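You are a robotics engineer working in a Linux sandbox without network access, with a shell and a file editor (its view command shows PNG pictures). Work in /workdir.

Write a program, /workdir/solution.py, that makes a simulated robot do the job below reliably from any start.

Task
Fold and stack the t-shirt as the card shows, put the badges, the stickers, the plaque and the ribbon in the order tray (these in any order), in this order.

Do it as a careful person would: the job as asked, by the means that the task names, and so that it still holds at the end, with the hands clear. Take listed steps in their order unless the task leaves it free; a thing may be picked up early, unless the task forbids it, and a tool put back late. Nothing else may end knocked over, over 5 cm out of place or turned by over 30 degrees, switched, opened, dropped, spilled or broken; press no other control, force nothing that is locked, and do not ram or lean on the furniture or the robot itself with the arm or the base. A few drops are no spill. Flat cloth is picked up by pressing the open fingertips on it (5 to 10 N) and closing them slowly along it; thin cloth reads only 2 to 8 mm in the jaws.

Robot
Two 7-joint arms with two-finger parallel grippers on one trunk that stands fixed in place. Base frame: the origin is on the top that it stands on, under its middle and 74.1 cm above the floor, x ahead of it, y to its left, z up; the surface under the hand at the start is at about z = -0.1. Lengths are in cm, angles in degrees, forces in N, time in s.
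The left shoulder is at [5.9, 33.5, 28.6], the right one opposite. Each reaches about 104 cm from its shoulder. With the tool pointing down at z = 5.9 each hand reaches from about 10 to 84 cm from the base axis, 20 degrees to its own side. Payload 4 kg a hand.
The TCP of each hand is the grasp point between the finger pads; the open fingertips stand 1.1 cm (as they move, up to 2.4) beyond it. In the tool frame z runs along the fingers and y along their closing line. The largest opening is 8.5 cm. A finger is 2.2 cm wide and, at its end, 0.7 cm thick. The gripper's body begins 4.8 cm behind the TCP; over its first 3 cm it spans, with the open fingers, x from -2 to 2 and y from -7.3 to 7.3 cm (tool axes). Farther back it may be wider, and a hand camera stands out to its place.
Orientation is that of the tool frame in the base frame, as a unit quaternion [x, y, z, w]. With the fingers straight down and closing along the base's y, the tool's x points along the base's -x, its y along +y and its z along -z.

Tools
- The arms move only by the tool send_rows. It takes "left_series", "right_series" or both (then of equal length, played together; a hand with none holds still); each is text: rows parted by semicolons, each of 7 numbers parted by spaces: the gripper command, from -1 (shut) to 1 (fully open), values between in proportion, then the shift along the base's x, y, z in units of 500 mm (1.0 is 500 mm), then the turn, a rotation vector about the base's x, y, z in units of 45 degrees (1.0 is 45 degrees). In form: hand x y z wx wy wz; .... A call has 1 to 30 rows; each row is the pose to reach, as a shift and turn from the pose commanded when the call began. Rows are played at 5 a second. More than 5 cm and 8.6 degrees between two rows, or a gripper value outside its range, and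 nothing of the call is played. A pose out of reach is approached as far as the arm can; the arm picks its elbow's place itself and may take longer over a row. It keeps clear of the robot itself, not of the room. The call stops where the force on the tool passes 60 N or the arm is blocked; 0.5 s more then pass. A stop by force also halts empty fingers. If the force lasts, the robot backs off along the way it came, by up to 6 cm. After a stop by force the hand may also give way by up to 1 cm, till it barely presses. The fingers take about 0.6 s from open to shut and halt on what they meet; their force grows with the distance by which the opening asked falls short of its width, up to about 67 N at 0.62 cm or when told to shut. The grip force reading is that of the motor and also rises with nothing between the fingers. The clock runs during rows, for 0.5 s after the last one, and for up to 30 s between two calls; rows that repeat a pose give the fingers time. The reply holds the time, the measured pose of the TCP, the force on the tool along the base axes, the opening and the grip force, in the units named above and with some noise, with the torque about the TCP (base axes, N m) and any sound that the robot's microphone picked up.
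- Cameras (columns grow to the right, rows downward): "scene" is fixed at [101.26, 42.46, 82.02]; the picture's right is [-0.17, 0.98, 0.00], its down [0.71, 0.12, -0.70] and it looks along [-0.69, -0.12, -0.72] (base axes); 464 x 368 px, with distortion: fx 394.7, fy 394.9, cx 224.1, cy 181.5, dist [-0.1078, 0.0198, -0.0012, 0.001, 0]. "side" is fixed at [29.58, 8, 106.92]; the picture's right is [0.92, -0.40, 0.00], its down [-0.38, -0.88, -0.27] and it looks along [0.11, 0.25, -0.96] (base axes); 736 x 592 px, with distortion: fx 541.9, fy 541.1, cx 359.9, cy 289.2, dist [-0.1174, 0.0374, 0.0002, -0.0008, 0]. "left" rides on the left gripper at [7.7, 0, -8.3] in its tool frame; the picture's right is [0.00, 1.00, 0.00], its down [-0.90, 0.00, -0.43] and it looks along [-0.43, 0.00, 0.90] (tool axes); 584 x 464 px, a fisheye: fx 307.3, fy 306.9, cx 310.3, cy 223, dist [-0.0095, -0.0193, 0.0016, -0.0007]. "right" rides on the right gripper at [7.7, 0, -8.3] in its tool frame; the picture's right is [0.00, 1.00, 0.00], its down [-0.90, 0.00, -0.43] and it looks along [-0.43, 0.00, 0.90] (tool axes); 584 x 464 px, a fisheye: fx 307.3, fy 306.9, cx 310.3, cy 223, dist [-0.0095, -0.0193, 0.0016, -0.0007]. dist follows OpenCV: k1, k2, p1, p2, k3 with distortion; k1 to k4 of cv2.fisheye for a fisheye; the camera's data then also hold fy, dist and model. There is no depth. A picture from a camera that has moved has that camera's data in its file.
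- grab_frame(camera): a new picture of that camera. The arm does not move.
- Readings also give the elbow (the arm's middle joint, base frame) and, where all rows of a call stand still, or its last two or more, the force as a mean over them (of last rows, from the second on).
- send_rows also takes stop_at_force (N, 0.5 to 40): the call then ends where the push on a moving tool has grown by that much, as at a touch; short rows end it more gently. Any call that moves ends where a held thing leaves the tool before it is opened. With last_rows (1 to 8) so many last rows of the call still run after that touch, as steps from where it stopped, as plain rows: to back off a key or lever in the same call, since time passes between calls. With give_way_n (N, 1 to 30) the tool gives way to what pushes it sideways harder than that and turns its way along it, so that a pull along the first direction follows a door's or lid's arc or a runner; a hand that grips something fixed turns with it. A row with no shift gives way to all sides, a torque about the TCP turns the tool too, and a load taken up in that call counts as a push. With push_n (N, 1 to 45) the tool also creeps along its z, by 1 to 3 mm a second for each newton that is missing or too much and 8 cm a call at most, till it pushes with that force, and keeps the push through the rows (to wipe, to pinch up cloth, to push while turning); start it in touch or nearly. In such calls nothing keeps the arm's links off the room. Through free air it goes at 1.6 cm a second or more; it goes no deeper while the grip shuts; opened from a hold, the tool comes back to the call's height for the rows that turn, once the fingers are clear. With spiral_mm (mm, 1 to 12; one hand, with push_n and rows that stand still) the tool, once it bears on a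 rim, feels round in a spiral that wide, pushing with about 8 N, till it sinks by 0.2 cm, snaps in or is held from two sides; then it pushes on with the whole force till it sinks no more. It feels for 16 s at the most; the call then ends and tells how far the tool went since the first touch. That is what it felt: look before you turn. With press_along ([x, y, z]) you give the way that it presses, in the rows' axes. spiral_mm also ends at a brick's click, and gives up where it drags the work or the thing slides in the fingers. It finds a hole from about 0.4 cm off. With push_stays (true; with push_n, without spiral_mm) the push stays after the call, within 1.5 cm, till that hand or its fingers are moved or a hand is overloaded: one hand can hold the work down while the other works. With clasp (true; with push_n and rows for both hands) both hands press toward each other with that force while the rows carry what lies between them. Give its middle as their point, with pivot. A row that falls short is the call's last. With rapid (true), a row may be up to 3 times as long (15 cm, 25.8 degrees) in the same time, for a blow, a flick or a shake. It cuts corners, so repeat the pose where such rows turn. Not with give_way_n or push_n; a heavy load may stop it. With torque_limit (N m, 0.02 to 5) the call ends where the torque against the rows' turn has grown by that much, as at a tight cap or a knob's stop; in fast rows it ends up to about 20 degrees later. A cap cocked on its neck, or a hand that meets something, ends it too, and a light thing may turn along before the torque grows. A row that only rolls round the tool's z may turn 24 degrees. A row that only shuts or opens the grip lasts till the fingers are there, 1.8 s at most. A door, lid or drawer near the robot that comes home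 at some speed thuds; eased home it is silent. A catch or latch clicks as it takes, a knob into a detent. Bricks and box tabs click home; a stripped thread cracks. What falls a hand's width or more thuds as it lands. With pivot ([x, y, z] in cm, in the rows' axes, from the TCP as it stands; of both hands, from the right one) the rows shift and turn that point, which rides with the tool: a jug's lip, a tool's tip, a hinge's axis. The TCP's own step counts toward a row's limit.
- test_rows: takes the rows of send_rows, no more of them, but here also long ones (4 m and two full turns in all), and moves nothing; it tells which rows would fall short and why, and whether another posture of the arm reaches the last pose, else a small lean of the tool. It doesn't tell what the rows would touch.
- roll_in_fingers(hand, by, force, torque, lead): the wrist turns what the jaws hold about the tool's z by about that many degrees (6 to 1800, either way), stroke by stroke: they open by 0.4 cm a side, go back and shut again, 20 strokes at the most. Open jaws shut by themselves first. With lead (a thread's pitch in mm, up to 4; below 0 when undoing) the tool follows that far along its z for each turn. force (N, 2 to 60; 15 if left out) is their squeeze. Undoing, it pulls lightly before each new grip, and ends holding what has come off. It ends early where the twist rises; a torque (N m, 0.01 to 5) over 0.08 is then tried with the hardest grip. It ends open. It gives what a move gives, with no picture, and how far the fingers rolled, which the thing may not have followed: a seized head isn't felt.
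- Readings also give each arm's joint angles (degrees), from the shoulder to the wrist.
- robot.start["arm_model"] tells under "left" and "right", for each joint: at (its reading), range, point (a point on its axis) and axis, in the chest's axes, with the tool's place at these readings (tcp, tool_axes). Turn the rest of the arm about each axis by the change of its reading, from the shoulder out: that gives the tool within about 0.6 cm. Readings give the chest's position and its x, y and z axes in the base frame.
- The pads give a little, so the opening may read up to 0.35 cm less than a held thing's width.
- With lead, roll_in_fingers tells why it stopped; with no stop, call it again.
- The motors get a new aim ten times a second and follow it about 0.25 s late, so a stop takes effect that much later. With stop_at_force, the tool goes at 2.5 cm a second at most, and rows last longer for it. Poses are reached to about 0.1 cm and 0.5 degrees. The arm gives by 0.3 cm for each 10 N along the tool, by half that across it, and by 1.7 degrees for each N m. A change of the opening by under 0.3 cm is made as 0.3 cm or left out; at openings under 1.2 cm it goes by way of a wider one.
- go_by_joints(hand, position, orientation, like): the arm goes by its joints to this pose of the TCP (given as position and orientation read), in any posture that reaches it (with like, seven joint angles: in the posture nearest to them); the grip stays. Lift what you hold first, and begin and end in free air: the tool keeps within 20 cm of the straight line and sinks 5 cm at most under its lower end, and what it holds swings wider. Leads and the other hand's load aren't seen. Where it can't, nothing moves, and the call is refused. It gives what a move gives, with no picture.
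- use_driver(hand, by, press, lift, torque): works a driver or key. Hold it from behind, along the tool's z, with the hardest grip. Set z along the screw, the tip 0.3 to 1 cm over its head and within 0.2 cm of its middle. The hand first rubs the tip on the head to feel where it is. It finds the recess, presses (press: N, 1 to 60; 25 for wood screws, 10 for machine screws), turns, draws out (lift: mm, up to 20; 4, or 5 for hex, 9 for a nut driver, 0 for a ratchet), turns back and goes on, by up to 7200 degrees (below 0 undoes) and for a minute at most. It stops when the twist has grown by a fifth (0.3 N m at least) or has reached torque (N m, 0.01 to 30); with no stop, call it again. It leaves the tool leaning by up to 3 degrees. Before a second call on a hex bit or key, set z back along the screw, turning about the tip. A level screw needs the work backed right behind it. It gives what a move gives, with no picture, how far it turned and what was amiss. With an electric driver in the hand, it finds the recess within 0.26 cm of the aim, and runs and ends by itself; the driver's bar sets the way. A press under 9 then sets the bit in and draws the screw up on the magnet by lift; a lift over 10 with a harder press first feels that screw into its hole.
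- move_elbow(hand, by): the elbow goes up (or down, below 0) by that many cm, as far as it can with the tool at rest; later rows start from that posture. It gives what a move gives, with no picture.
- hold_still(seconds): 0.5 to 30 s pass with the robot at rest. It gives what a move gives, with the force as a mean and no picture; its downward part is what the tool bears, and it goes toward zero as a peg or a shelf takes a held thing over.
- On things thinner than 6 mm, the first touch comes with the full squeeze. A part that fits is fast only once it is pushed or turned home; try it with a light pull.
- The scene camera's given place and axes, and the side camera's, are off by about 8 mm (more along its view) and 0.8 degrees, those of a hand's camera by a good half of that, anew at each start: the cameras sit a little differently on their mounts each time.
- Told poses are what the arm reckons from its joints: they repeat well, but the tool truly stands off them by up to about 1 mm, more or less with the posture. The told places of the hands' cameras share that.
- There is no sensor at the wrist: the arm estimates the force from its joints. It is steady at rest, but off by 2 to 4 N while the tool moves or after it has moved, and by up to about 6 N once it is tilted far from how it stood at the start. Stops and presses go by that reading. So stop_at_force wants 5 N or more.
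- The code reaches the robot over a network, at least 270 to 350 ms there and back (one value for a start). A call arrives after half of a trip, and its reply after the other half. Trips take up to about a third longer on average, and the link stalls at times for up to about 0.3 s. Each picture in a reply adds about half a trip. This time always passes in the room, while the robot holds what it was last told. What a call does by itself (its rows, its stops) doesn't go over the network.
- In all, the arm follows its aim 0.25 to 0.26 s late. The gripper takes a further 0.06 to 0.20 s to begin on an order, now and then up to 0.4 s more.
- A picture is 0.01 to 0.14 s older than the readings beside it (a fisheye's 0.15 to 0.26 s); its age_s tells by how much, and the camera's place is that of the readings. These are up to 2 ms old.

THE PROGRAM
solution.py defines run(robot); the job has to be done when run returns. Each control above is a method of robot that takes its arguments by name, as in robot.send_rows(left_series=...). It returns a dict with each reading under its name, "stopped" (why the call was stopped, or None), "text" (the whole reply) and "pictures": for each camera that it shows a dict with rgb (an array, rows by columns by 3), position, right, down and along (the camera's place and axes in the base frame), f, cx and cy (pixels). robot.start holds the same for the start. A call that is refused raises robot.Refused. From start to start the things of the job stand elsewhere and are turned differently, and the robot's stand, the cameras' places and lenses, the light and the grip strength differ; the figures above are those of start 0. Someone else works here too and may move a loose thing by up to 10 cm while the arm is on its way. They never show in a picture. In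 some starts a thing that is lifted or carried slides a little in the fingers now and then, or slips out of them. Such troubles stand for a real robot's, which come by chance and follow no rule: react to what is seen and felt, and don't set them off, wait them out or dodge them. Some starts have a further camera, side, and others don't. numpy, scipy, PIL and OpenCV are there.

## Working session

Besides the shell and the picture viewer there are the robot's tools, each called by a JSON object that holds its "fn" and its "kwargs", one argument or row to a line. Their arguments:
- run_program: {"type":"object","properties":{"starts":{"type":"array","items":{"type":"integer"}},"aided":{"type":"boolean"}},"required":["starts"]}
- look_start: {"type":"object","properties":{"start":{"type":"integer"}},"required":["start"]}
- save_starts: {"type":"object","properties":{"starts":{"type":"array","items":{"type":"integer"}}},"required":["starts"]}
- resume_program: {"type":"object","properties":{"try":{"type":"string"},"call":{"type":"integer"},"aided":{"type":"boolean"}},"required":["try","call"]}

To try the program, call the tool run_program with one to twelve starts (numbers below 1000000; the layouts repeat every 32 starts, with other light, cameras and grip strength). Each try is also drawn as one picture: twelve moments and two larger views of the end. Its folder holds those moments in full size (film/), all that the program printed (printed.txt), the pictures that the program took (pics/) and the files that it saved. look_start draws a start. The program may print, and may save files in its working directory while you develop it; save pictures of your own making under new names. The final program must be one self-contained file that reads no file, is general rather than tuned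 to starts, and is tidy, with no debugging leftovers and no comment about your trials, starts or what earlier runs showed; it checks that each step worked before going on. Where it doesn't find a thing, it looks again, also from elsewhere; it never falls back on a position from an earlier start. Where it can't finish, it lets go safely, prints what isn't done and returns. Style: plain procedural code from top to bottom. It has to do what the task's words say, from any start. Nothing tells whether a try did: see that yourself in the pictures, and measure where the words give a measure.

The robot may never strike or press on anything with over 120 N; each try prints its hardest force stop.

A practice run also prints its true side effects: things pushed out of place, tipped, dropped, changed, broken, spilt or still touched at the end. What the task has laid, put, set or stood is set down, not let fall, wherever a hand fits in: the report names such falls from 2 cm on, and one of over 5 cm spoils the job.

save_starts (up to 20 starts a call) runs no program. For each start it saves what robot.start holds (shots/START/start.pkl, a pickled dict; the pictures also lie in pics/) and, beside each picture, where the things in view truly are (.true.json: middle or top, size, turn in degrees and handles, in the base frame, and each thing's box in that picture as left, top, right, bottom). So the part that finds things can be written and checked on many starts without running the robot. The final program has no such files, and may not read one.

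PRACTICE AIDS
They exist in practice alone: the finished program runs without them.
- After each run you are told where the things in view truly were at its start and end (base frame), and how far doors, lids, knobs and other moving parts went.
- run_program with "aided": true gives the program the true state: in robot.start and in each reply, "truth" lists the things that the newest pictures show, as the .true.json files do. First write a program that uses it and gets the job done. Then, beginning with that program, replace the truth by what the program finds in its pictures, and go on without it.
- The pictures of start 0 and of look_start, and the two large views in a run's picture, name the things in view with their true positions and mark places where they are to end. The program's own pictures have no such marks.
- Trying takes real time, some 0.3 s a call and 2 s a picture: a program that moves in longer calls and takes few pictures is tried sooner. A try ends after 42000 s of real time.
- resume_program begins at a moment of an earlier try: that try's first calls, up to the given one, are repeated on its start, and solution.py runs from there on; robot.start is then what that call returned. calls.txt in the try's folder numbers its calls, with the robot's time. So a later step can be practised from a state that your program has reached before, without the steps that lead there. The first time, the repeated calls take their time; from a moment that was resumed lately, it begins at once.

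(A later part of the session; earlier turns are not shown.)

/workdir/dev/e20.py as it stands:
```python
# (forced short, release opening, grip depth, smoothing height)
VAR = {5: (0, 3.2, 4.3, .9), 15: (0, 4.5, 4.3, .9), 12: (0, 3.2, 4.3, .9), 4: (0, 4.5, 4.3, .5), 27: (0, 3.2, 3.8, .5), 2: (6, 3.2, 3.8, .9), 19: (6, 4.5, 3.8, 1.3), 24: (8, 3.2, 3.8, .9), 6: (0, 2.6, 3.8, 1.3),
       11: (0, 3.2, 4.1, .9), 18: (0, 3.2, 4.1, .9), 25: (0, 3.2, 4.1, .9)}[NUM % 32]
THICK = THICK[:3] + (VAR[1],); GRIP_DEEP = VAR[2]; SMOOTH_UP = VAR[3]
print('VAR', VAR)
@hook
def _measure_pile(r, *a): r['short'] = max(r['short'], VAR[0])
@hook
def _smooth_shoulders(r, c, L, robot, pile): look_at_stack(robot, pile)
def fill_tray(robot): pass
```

{"fn": "run_program", "kwargs": {
  "starts": [37,47,44,36,59,34,51,56,38,427,50,57],
  "aided": true
}}

```text
start 37: the program ran to its end; ended at 540 s after 186 calls; force stops 0; side effects: none; picture: runs/026_start37/film.png
truly, at the start (base frame, cm): green t-shirt middle [29.4, -12.2, 2.9], its own corners (two of the hem, then the upper outer ends) [[23.9, -18.0, -0.1], [28.6, -12.4, -0.1], [39.7, -16.0, -0.1], [20.1, -10.4, -0.1]], the middle of its top edge [37.0, -8.1, 0.3], 20% lying open; badges middle [41.5, -31.3, 1.2], turned 153.0 degrees; order tray top [64.1, -31.4, 0.1], turned -44.0 degrees; stickers middle [45.6, -38.9, 1.4], turned -37.0 degrees; plaque middle [51.0, -44.6, 0.7], turned 4.0 degrees; ribbon middle [48.8, -56.8, 1.0], turned -144.0 degrees; folded green t-shirt middle [31.0, -50.8, 2.7]; folded green t-shirt middle [31.0, -49.9, 0.7]
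truly, at the end (base frame, cm): green t-shirt middle [30.4, -51.0, 4.6], its own corners (two of the hem, then the upper outer ends) [[35.3, -42.7, 4.9], [38.4, -45.7, 5.2], [31.1, -52.3, 4.1], [34.7, -52.2, 4.6]], the middle of its top edge [38.8, -43.8, 4.6], 27% lying open; badges middle [41.5, -31.3, 1.2], turned 153.0 degrees; order tray top [64.1, -31.4, 0.1], turned -44.0 degrees; stickers middle [45.6, -38.9, 1.4], turned -37.0 degrees; plaque middle [51.0, -44.6, 0.7], turned 4.0 degrees; ribbon middle [48.8, -56.8, 1.0], turned -144.0 degrees; folded green t-shirt middle [31.0, -50.7, 2.5]; folded green t-shirt middle [31.0, -49.9, 0.7]

start 47: the program ran to its end; ended at 569 s after 194 calls; force stops 0; side effects: none; picture: runs/026_start47/film.png
truly, at the start (base frame, cm): green t-shirt middle [22.8, -12.8, 3.0], its own corners (two of the hem, then the upper outer ends) [[16.4, -17.4, -0.1], [22.1, -12.8, -0.1], [32.3, -18.5, -0.1], [14.1, -9.2, -0.1]], the middle of its top edge [31.1, -10.2, 0.3], 21% lying open; badges middle [46.9, -30.6, 1.2], turned -122.0 degrees; order tray top [63.1, -22.7, 0.2], turned -37.0 degrees; stickers middle [53.6, -35.5, 1.5], turned -55.0 degrees; plaque middle [60.0, -40.5, 0.8], turned 75.0 degrees; ribbon middle [62.9, -50.2, 1.1], turned 75.0 degrees; folded green t-shirt middle [43.0, -52.7, 2.8]; folded green t-shirt middle [42.9, -51.9, 0.8]; order tray middle [63.1, -22.7, 1.3], turned -37.0 degrees
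truly, at the end (base frame, cm): green t-shirt middle [41.7, -53.5, 4.6], its own corners (two of the hem, then the upper outer ends) [[45.6, -44.3, 4.8], [50.5, -47.9, 4.8], [41.4, -53.1, 4.7], [41.5, -53.8, 5.6]], the middle of its top edge [48.8, -45.2, 4.6], 27% lying open; badges middle [46.9, -30.6, 1.2], turned -122.0 degrees; order tray top [63.1, -22.7, 0.2], turned -37.0 degrees; stickers middle [53.6, -35.5, 1.5], turned -55.0 degrees; plaque middle [60.0, -40.5, 0.8], turned 75.0 degrees; ribbon middle [62.9, -50.2, 1.1], turned 75.0 degrees; folded green t-shirt middle [43.1, -52.7, 2.5]; folded green t-shirt middle [42.9, -51.9, 0.7]; order tray middle [63.1, -22.7, 1.3], turned -37.0 degrees

start 44: the program ran to its end; ended at 575 s after 191 calls; force stops 0; side effects: none; picture: runs/026_start44/film.png
truly, at the start (base frame, cm): green t-shirt middle [22.8, -1.8, 3.1], its own corners (two of the hem, then the upper outer ends) [[19.9, -9.1, 0.0], [22.2, -2.2, 0.0], [33.8, -1.5, 0.0], [13.5, -3.5, 0.0]], the middle of its top edge [28.4, 4.9, 0.4], 21% lying open; badges middle [38.5, -28.8, 1.3], turned 27.0 degrees; order tray top [62.2, -22.7, 0.3], turned -27.0 degrees; stickers middle [45.2, -32.1, 1.4], turned -40.0 degrees; plaque middle [49.6, -40.9, 0.8], turned 48.0 degrees; ribbon middle [54.4, -46.5, 1.2], turned -69.0 degrees; folded green t-shirt middle [34.2, -50.9, 2.9]; folded green t-shirt middle [34.1, -50.1, 0.9]; order tray middle [62.2, -22.7, 1.3], turned -27.0 degrees
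truly, at the end (base frame, cm): green t-shirt middle [32.8, -50.8, 4.6], its own corners (two of the hem, then the upper outer ends) [[36.9, -43.6, 4.9], [41.1, -50.6, 4.3], [35.8, -52.8, 4.1], [29.4, -48.1, 4.2]], the middle of its top edge [41.5, -42.9, 4.1], 28% lying open; badges middle [38.5, -28.8, 1.3], turned 27.0 degrees; order tray top [62.2, -22.7, 0.3], turned -27.0 degrees; stickers middle [45.2, -32.1, 1.4], turned -40.0 degrees; plaque middle [49.6, -40.9, 0.8], turned 48.0 degrees; ribbon middle [54.4, -46.5, 1.2], turned -69.0 degrees; folded green t-shirt middle [34.2, -50.9, 2.6]; folded green t-shirt middle [34.1, -50.0, 0.8]; order tray middle [62.2, -22.7, 1.3], turned -27.0 degrees

start 36: the program ran to its end; ended at 390 s after 132 calls; force stops 0; side effects: none; picture: runs/026_start36/film.png
truly, at the start (base frame, cm): green t-shirt middle [25.9, -9.2, 3.0], its own corners (two of the hem, then the upper outer ends) [[19.2, -13.4, 0.0], [25.2, -9.2, 0.0], [35.0, -15.5, -0.1], [17.4, -5.1, -0.1]], the middle of its top edge [34.4, -7.2, 0.3], 20% lying open; badges middle [39.7, -28.0, 1.2], turned 68.0 degrees; order tray top [55.4, -17.9, 0.2], turned -34.0 degrees; stickers middle [47.0, -34.1, 1.5], turned -37.0 degrees; plaque middle [56.1, -37.3, 0.8], turned -30.0 degrees; ribbon middle [53.3, -51.1, 1.1], turned 151.0 degrees; folded green t-shirt middle [36.1, -48.9, 2.8]; folded green t-shirt middle [35.9, -48.0, 0.8]; order tray middle [55.4, -17.9, 1.3], turned -34.0 degrees
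truly, at the end (base frame, cm): green t-shirt middle [22.5, -5.4, 0.5], its own corners (two of the hem, then the upper outer ends) [[17.8, -27.1, 1.0], [12.0, -24.5, 1.9], [22.0, 3.7, 1.5], [29.9, 1.8, 1.0]], the middle of its top edge [29.4, 13.1, 0.0], 54% lying open; badges middle [39.7, -28.0, 1.2], turned 68.0 degrees; order tray top [55.4, -17.9, 0.2], turned -34.0 degrees; stickers middle [47.0, -34.1, 1.5], turned -37.0 degrees; plaque middle [56.1, -37.3, 0.8], turned -30.0 degrees; ribbon middle [53.3, -51.1, 1.1], turned 151.0 degrees; folded green t-shirt middle [35.9, -48.0, 0.8]; folded green t-shirt middle [36.1, -48.9, 2.8]; order tray middle [55.4, -17.9, 1.3], turned -34.0 degrees

start 59: the program ran to its end; ended at 678 s after 242 calls; force stops 0; side effects: none; picture: runs/026_start59/film.png
truly, at the start (base frame, cm): green t-shirt middle [24.2, -7.6, 2.5], its own corners (two of the hem, then the upper outer ends) [[21.9, -15.2, -0.5], [23.6, -8.2, -0.5], [35.2, -6.4, -0.6], [15.1, -10.2, -0.6]], the middle of its top edge [29.2, -0.5, -0.2], 20% lying open; badges middle [37.6, -33.1, 0.6], turned 47.0 degrees; order tray top [56.3, -29.2, -0.3], turned -46.0 degrees; stickers middle [44.7, -37.9, 1.0], turned -27.0 degrees; plaque middle [50.4, -44.1, 0.4], turned 44.0 degrees; ribbon middle [57.4, -49.4, 0.6], turned 28.0 degrees; folded green t-shirt middle [34.5, -53.5, 2.3]; folded green t-shirt middle [34.3, -52.7, 0.3]; order tray middle [56.3, -29.2, 0.9], turned -46.0 degrees
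truly, at the end (base frame, cm): green t-shirt middle [33.2, -54.2, 4.0], its own corners (two of the hem, then the upper outer ends) [[35.6, -44.2, 4.1], [41.4, -48.2, 4.2], [34.0, -54.4, 3.7], [29.4, -52.0, 4.0]], the middle of its top edge [39.5, -45.2, 4.2], 28% lying open; badges middle [37.6, -33.1, 0.6], turned 47.0 degrees; order tray top [56.3, -29.2, -0.3], turned -46.0 degrees; stickers middle [44.7, -37.9, 1.0], turned -27.0 degrees; plaque middle [50.4, -44.1, 0.4], turned 44.0 degrees; ribbon middle [57.4, -49.4, 0.6], turned 28.0 degrees; folded green t-shirt middle [34.5, -53.5, 2.0]; folded green t-shirt middle [34.3, -52.7, 0.2]; order tray middle [56.3, -29.2, 0.9], turned -46.0 degrees

start 34: the program ran to its end; ended at 546 s after 185 calls; force stops 0; side effects: none; picture: runs/026_start34/film.png
truly, at the start (base frame, cm): green t-shirt middle [28.9, -10.1, 2.8], its own corners (two of the hem, then the upper outer ends) [[22.2, -14.4, -0.2], [28.1, -10.1, -0.2], [38.0, -16.4, -0.3], [20.4, -6.0, -0.3]], the middle of its top edge [37.3, -8.1, 0.1], 21% lying open; badges middle [42.1, -34.4, 1.1], turned 48.0 degrees; order tray top [61.6, -28.8, 0.0], turned -43.0 degrees; stickers middle [48.3, -39.1, 1.3], turned -83.0 degrees; plaque middle [51.3, -47.1, 0.6], turned 42.0 degrees; ribbon middle [55.8, -53.7, 0.9], turned 13.0 degrees; folded green t-shirt middle [32.5, -54.6, 2.6]; folded green t-shirt middle [32.5, -53.7, 0.6]; order tray middle [61.6, -28.8, 1.2], turned -43.0 degrees
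truly, at the end (base frame, cm): green t-shirt middle [31.8, -55.4, 4.5], its own corners (two of the hem, then the upper outer ends) [[38.7, -46.9, 4.8], [39.7, -53.5, 4.6], [34.3, -56.3, 4.8], [29.6, -54.2, 4.0]], the middle of its top edge [39.2, -50.0, 4.1], 26% lying open; badges middle [42.1, -34.4, 1.1], turned 48.0 degrees; order tray top [61.6, -28.8, 0.0], turned -43.0 degrees; stickers middle [48.3, -39.1, 1.3], turned -83.0 degrees; plaque middle [51.3, -47.1, 0.6], turned 42.0 degrees; ribbon middle [55.8, -53.7, 0.9], turned 13.0 degrees; folded green t-shirt middle [32.2, -55.0, 2.3]; folded green t-shirt middle [32.4, -53.9, 0.5]

start 51: the program ran to its end; ended at 550 s after 178 calls; force stops 0; side effects: none; picture: runs/026_start51/film.png
truly, at the start (base frame, cm): green t-shirt middle [38.0, -21.8, 2.4], its own corners (two of the hem, then the upper outer ends) [[32.9, -27.9, -0.6], [37.2, -22.0, -0.6], [48.6, -24.9, -0.7], [28.6, -20.5, -0.7]], the middle of its top edge [45.4, -17.2, -0.3], 21% lying open; badges middle [49.9, -41.2, 0.6], turned 39.0 degrees; order tray top [70.9, -35.2, -0.4], turned -75.0 degrees; stickers middle [54.5, -49.3, 0.8], turned -33.0 degrees; plaque middle [62.6, -54.4, 0.3], turned 25.0 degrees; ribbon middle [57.3, -71.5, 0.4], turned -105.0 degrees; folded green t-shirt middle [44.2, -62.7, 2.2]; folded green t-shirt middle [44.1, -61.8, 0.2]
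truly, at the end (base frame, cm): green t-shirt middle [42.7, -63.2, 4.1], its own corners (two of the hem, then the upper outer ends) [[48.3, -52.7, 4.2], [51.2, -57.5, 4.5], [41.8, -62.4, 4.1], [42.2, -63.9, 5.0]], the middle of its top edge [50.6, -57.2, 4.2], 28% lying open; badges middle [49.9, -41.2, 0.6], turned 39.0 degrees; order tray top [70.9, -35.2, -0.4], turned -75.0 degrees; stickers middle [54.5, -49.3, 0.8], turned -33.0 degrees; plaque middle [62.6, -54.4, 0.3], turned 25.0 degrees; ribbon middle [57.3, -71.5, 0.4], turned -105.0 degrees; folded green t-shirt middle [44.1, -62.8, 2.0]; folded green t-shirt middle [44.1, -61.8, 0.1]

start 56: the program ran to its end; ended at 542 s after 181 calls; force stops 0; side effects: none; picture: runs/026_start56/film.png
truly, at the start (base frame, cm): green t-shirt middle [29.7, -20.7, 2.3], its own corners (two of the hem, then the upper outer ends) [[26.8, -28.1, -0.8], [29.0, -21.2, -0.8], [40.7, -20.3, -0.8], [20.4, -22.5, -0.8]], the middle of its top edge [35.2, -14.1, -0.4], 21% lying open; badges middle [47.4, -40.3, 0.5], turned 32.0 degrees; order tray top [68.9, -36.1, -0.5], turned -45.0 degrees; stickers middle [53.8, -45.1, 0.7], turned -25.0 degrees; plaque middle [62.4, -49.2, 0.2], turned 126.0 degrees; ribbon middle [62.0, -61.0, 0.4], turned -14.0 degrees; folded green t-shirt middle [40.9, -60.1, 2.1]; folded green t-shirt middle [40.8, -59.3, 0.1]
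truly, at the end (base frame, cm): green t-shirt middle [39.8, -60.4, 3.9], its own corners (two of the hem, then the upper outer ends) [[46.3, -52.1, 4.0], [48.9, -53.9, 4.3], [41.0, -62.3, 3.9], [37.6, -58.2, 3.7]], the middle of its top edge [47.7, -54.3, 4.2], 27% lying open; badges middle [47.4, -40.3, 0.5], turned 32.0 degrees; order tray top [68.9, -36.1, -0.5], turned -45.0 degrees; stickers middle [53.8, -45.1, 0.7], turned -25.0 degrees; plaque middle [62.4, -49.2, 0.2], turned 126.0 degrees; ribbon middle [62.0, -61.0, 0.4], turned -14.0 degrees; folded green t-shirt middle [40.3, -60.7, 1.9]; folded green t-shirt middle [40.6, -59.4, 0.0]

start 38: the program ran to its end; ended at 637 s after 228 calls; force stops 0; side effects: none; picture: runs/026_start38/film.png
truly, at the start (base frame, cm): green t-shirt middle [29.8, -18.4, 2.9], its own corners (two of the hem, then the upper outer ends) [[25.1, -24.9, -0.1], [29.1, -18.7, -0.1], [40.5, -20.8, -0.2], [20.3, -17.8, -0.2]], the middle of its top edge [36.8, -13.4, 0.3], 21% lying open; badges middle [38.9, -35.9, 1.2], turned 31.0 degrees; order tray top [60.3, -35.5, 0.1], turned -52.0 degrees; stickers middle [44.0, -42.2, 1.4], turned 25.0 degrees; plaque middle [51.9, -47.9, 0.8], turned 136.0 degrees; ribbon middle [57.5, -56.4, 1.0], turned 39.0 degrees; folded green t-shirt middle [32.8, -55.8, 2.7]; folded green t-shirt middle [32.8, -54.9, 0.7]; order tray middle [60.3, -35.5, 1.1], turned -52.0 degrees
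truly, at the end (base frame, cm): green t-shirt middle [32.2, -56.6, 4.6], its own corners (two of the hem, then the upper outer ends) [[36.5, -46.8, 4.6], [41.6, -51.6, 4.7], [34.0, -59.2, 5.0], [31.5, -55.7, 4.8]], the middle of its top edge [39.8, -48.7, 4.2], 27% lying open; badges middle [38.9, -35.9, 1.2], turned 31.0 degrees; order tray top [60.3, -35.5, 0.1], turned -52.0 degrees; stickers middle [44.0, -42.2, 1.4], turned 25.0 degrees; plaque middle [51.9, -47.9, 0.8], turned 136.0 degrees; ribbon middle [57.5, -56.4, 1.0], turned 39.0 degrees; folded green t-shirt middle [32.8, -55.8, 2.5]; folded green t-shirt middle [32.8, -54.9, 0.7]; order tray middle [60.3, -35.5, 1.1], turned -52.0 degrees

start 427: the program ran to its end; ended at 529 s after 175 calls; force stops 0; side effects: none; picture: runs/026_start427/film.png
truly, at the start (base frame, cm): green t-shirt middle [29.7, -10.0, 3.2], its own corners (two of the hem, then the upper outer ends) [[22.7, -13.8, 0.1], [28.9, -10.0, 0.1], [38.3, -16.9, 0.1], [21.5, -5.4, 0.1]], the middle of its top edge [38.2, -8.6, 0.5], 20% lying open; badges middle [31.3, -39.1, 1.4], turned 3.0 degrees; order tray top [49.4, -43.9, 0.4], turned -87.0 degrees; stickers middle [35.2, -47.8, 1.5], turned -79.0 degrees; plaque middle [33.4, -57.0, 1.0], turned -25.0 degrees; ribbon middle [23.9, -64.1, 1.3], turned -82.0 degrees; order tray middle [49.4, -43.9, 1.4], turned -87.0 degrees; folded green t-shirt middle [13.1, -50.7, 3.0]; folded green t-shirt middle [13.6, -50.1, 1.0]
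truly, at the end (base frame, cm): green t-shirt middle [12.0, -50.5, 4.8], its own corners (two of the hem, then the upper outer ends) [[21.2, -46.5, 4.8], [21.6, -52.2, 4.8], [13.0, -46.0, 4.5], [11.2, -50.5, 5.4]], the middle of its top edge [23.0, -49.9, 4.4], 27% lying open; badges middle [31.3, -39.1, 1.4], turned 3.0 degrees; order tray top [49.4, -43.9, 0.4], turned -87.0 degrees; stickers middle [35.2, -47.8, 1.5], turned -79.0 degrees; plaque middle [33.4, -57.0, 1.0], turned -25.0 degrees; ribbon middle [23.9, -64.1, 1.3], turned -82.0 degrees; folded green t-shirt middle [13.0, -50.8, 2.7]; folded green t-shirt middle [13.6, -50.0, 0.9]

start 50: the program ran to its end; ended at 573 s after 181 calls; force stops 0; side effects: none; picture: runs/026_start50/film.png
truly, at the start (base frame, cm): green t-shirt middle [26.5, -27.5, 2.8], its own corners (two of the hem, then the upper outer ends) [[18.6, -28.1, -0.2], [25.8, -27.2, -0.2], [31.6, -37.3, -0.3], [20.9, -19.9, -0.3]], the middle of its top edge [34.9, -29.6, 0.2], 20% lying open; badges middle [28.6, -56.7, 1.0], turned -3.0 degrees; order tray top [43.7, -60.9, 0.0], turned -86.0 degrees; stickers middle [20.1, -53.4, 1.2], turned -105.0 degrees; plaque middle [27.0, -70.4, 0.7], turned -1.0 degrees; ribbon middle [28.1, -64.5, 0.9], turned -100.0 degrees; order tray middle [43.7, -60.9, 1.1], turned -86.0 degrees
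truly, at the end (base frame, cm): green t-shirt middle [4.7, -61.1, 4.5], its own corners (two of the hem, then the upper outer ends) [[15.3, -58.3, 4.0], [14.4, -63.8, 4.4], [4.3, -57.7, 4.3], [4.3, -60.7, 4.6]], the middle of its top edge [15.2, -60.9, 4.1], 26% lying open; badges middle [28.6, -56.7, 1.0], turned -3.0 degrees; order tray top [43.7, -60.9, 0.0], turned -86.0 degrees; stickers middle [20.1, -53.4, 1.2], turned -105.0 degrees; plaque middle [27.0, -70.4, 0.7], turned -1.0 degrees; ribbon middle [28.1, -64.5, 0.9], turned -100.0 degrees; folded green t-shirt middle [2.8, -61.3, 2.4]; folded green t-shirt middle [3.3, -60.7, 0.6]

start 57: the program ran to its end; ended at 94 s after 32 calls; force stops 0; side effects: none; picture: runs/026_start57/film.png
truly, at the start (base frame, cm): green t-shirt middle [30.9, -13.2, 2.7], its own corners (two of the hem, then the upper outer ends) [[23.2, -15.0, -0.4], [30.2, -13.0, -0.4], [37.4, -22.2, -0.4], [24.3, -6.6, -0.4]], the middle of its top edge [39.6, -14.1, 0.0], 21% lying open; badges middle [25.4, -42.5, 0.9], turned -7.0 degrees; order tray top [44.2, -52.2, -0.1], turned -115.0 degrees; stickers middle [25.1, -51.6, 1.2], turned -90.0 degrees; plaque middle [24.6, -58.0, 0.5], turned -2.0 degrees; ribbon middle [22.5, -67.1, 0.8], turned -120.0 degrees; order tray middle [44.2, -52.2, 1.1], turned -115.0 degrees
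truly, at the end (base frame, cm): green t-shirt middle [30.9, -13.2, 2.7], its own corners (two of the hem, then the upper outer ends) [[23.2, -15.0, -0.4], [30.2, -13.0, -0.4], [37.4, -22.2, -0.4], [24.3, -6.6, -0.4]], the middle of its top edge [39.6, -14.1, 0.0], 21% lying open; badges middle [25.4, -42.5, 0.9], turned -7.0 degrees; order tray top [44.2, -52.2, -0.1], turned -115.0 degrees; stickers middle [25.1, -51.6, 1.2], turned -90.0 degrees; plaque middle [24.6, -58.0, 0.5], turned -2.0 degrees; ribbon middle [22.5, -67.1, 0.8], turned -120.0 degrees; folded green t-shirt middle [6.8, -52.7, 2.5]; folded green t-shirt middle [7.3, -52.1, 0.5]
```

```bash
cd /workdir/dev && ls; ls /workdir/runs | tail -30; cat sv.sh; wc -l p?.py dbg.py e20.py
```

```text
a.png
b.png
c.png
cam.py
dbg.py
dr.py
dry.py
e10.py
e11.py
e12.py
e13.py
e14.py
e15.py
e16.py
e17.py
e18.py
e19.py
e20.py
e8.py
e9.py
ed.py
ev.py
fake.py
h1.py
h1.sh
km.py
kv.py
mk.sh
montage.py
o.png
off.py
old
p1.py
p1_021.py
p2.py
p3.py
p4.py
p4_021.py
p4_023.py
p5.py
p6.py
qm.py
res.py
st.py
sv.sh
t1.py
t10.py
t10.sh
t11.py
t12.py
t13.py
t14.py
t15.py
t16.py
t17.py
t18.py
t19.py
t2.py
t20.py
t21.py
t22.py
t23.py
t24.py
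t25.py
t3.py
t30.py
t31.py
t32.py
t33.py
t34.py
t35.py
t36.py
t37.py
t38.py
t39.py
t4.py
t40.py
t41.py
t42.py
t43.py
t44.py
t45.py
t46.py
t47.py
t48.py
t49.py
t5.py
t6.py
t7.py
t8.py
t9.py
truth.py
v1.py
v24
view.py
x.py
023_start9
024_start1
024_start12
024_start15
024_start27
024_start5
025_start35
025_start36
025_start37
025_start39
025_start427
025_start44
025_start47
025_start50
025_start57
025_start58
025_start59
025_start62
026_start34
026_start36
026_start37
026_start38
026_start427
026_start44
026_start47
026_start50
026_start51
026_start56
026_start57
026_start59
# save a run's data, list its troubles
cd /workdir; for d in runs/$1_start*; do b=$(basename $d); mkdir -p data/$b; cp $d/kept.pkl $d/log.txt $d/calls.txt data/$b/ 2>/dev/null; done
grep -H -B1 -A1 -E 'TROUBLE|Traceback' runs/$1_start*/log.txt | sed 's/runs.....start//; s/.log.txt//' | cut -c1-230
  437 p1.py
  112 p2.py
  215 p3.py
  461 p4.py
  145 p5.py
   28 p6.py
   78 dbg.py
   10 e20.py
 1486 total
```

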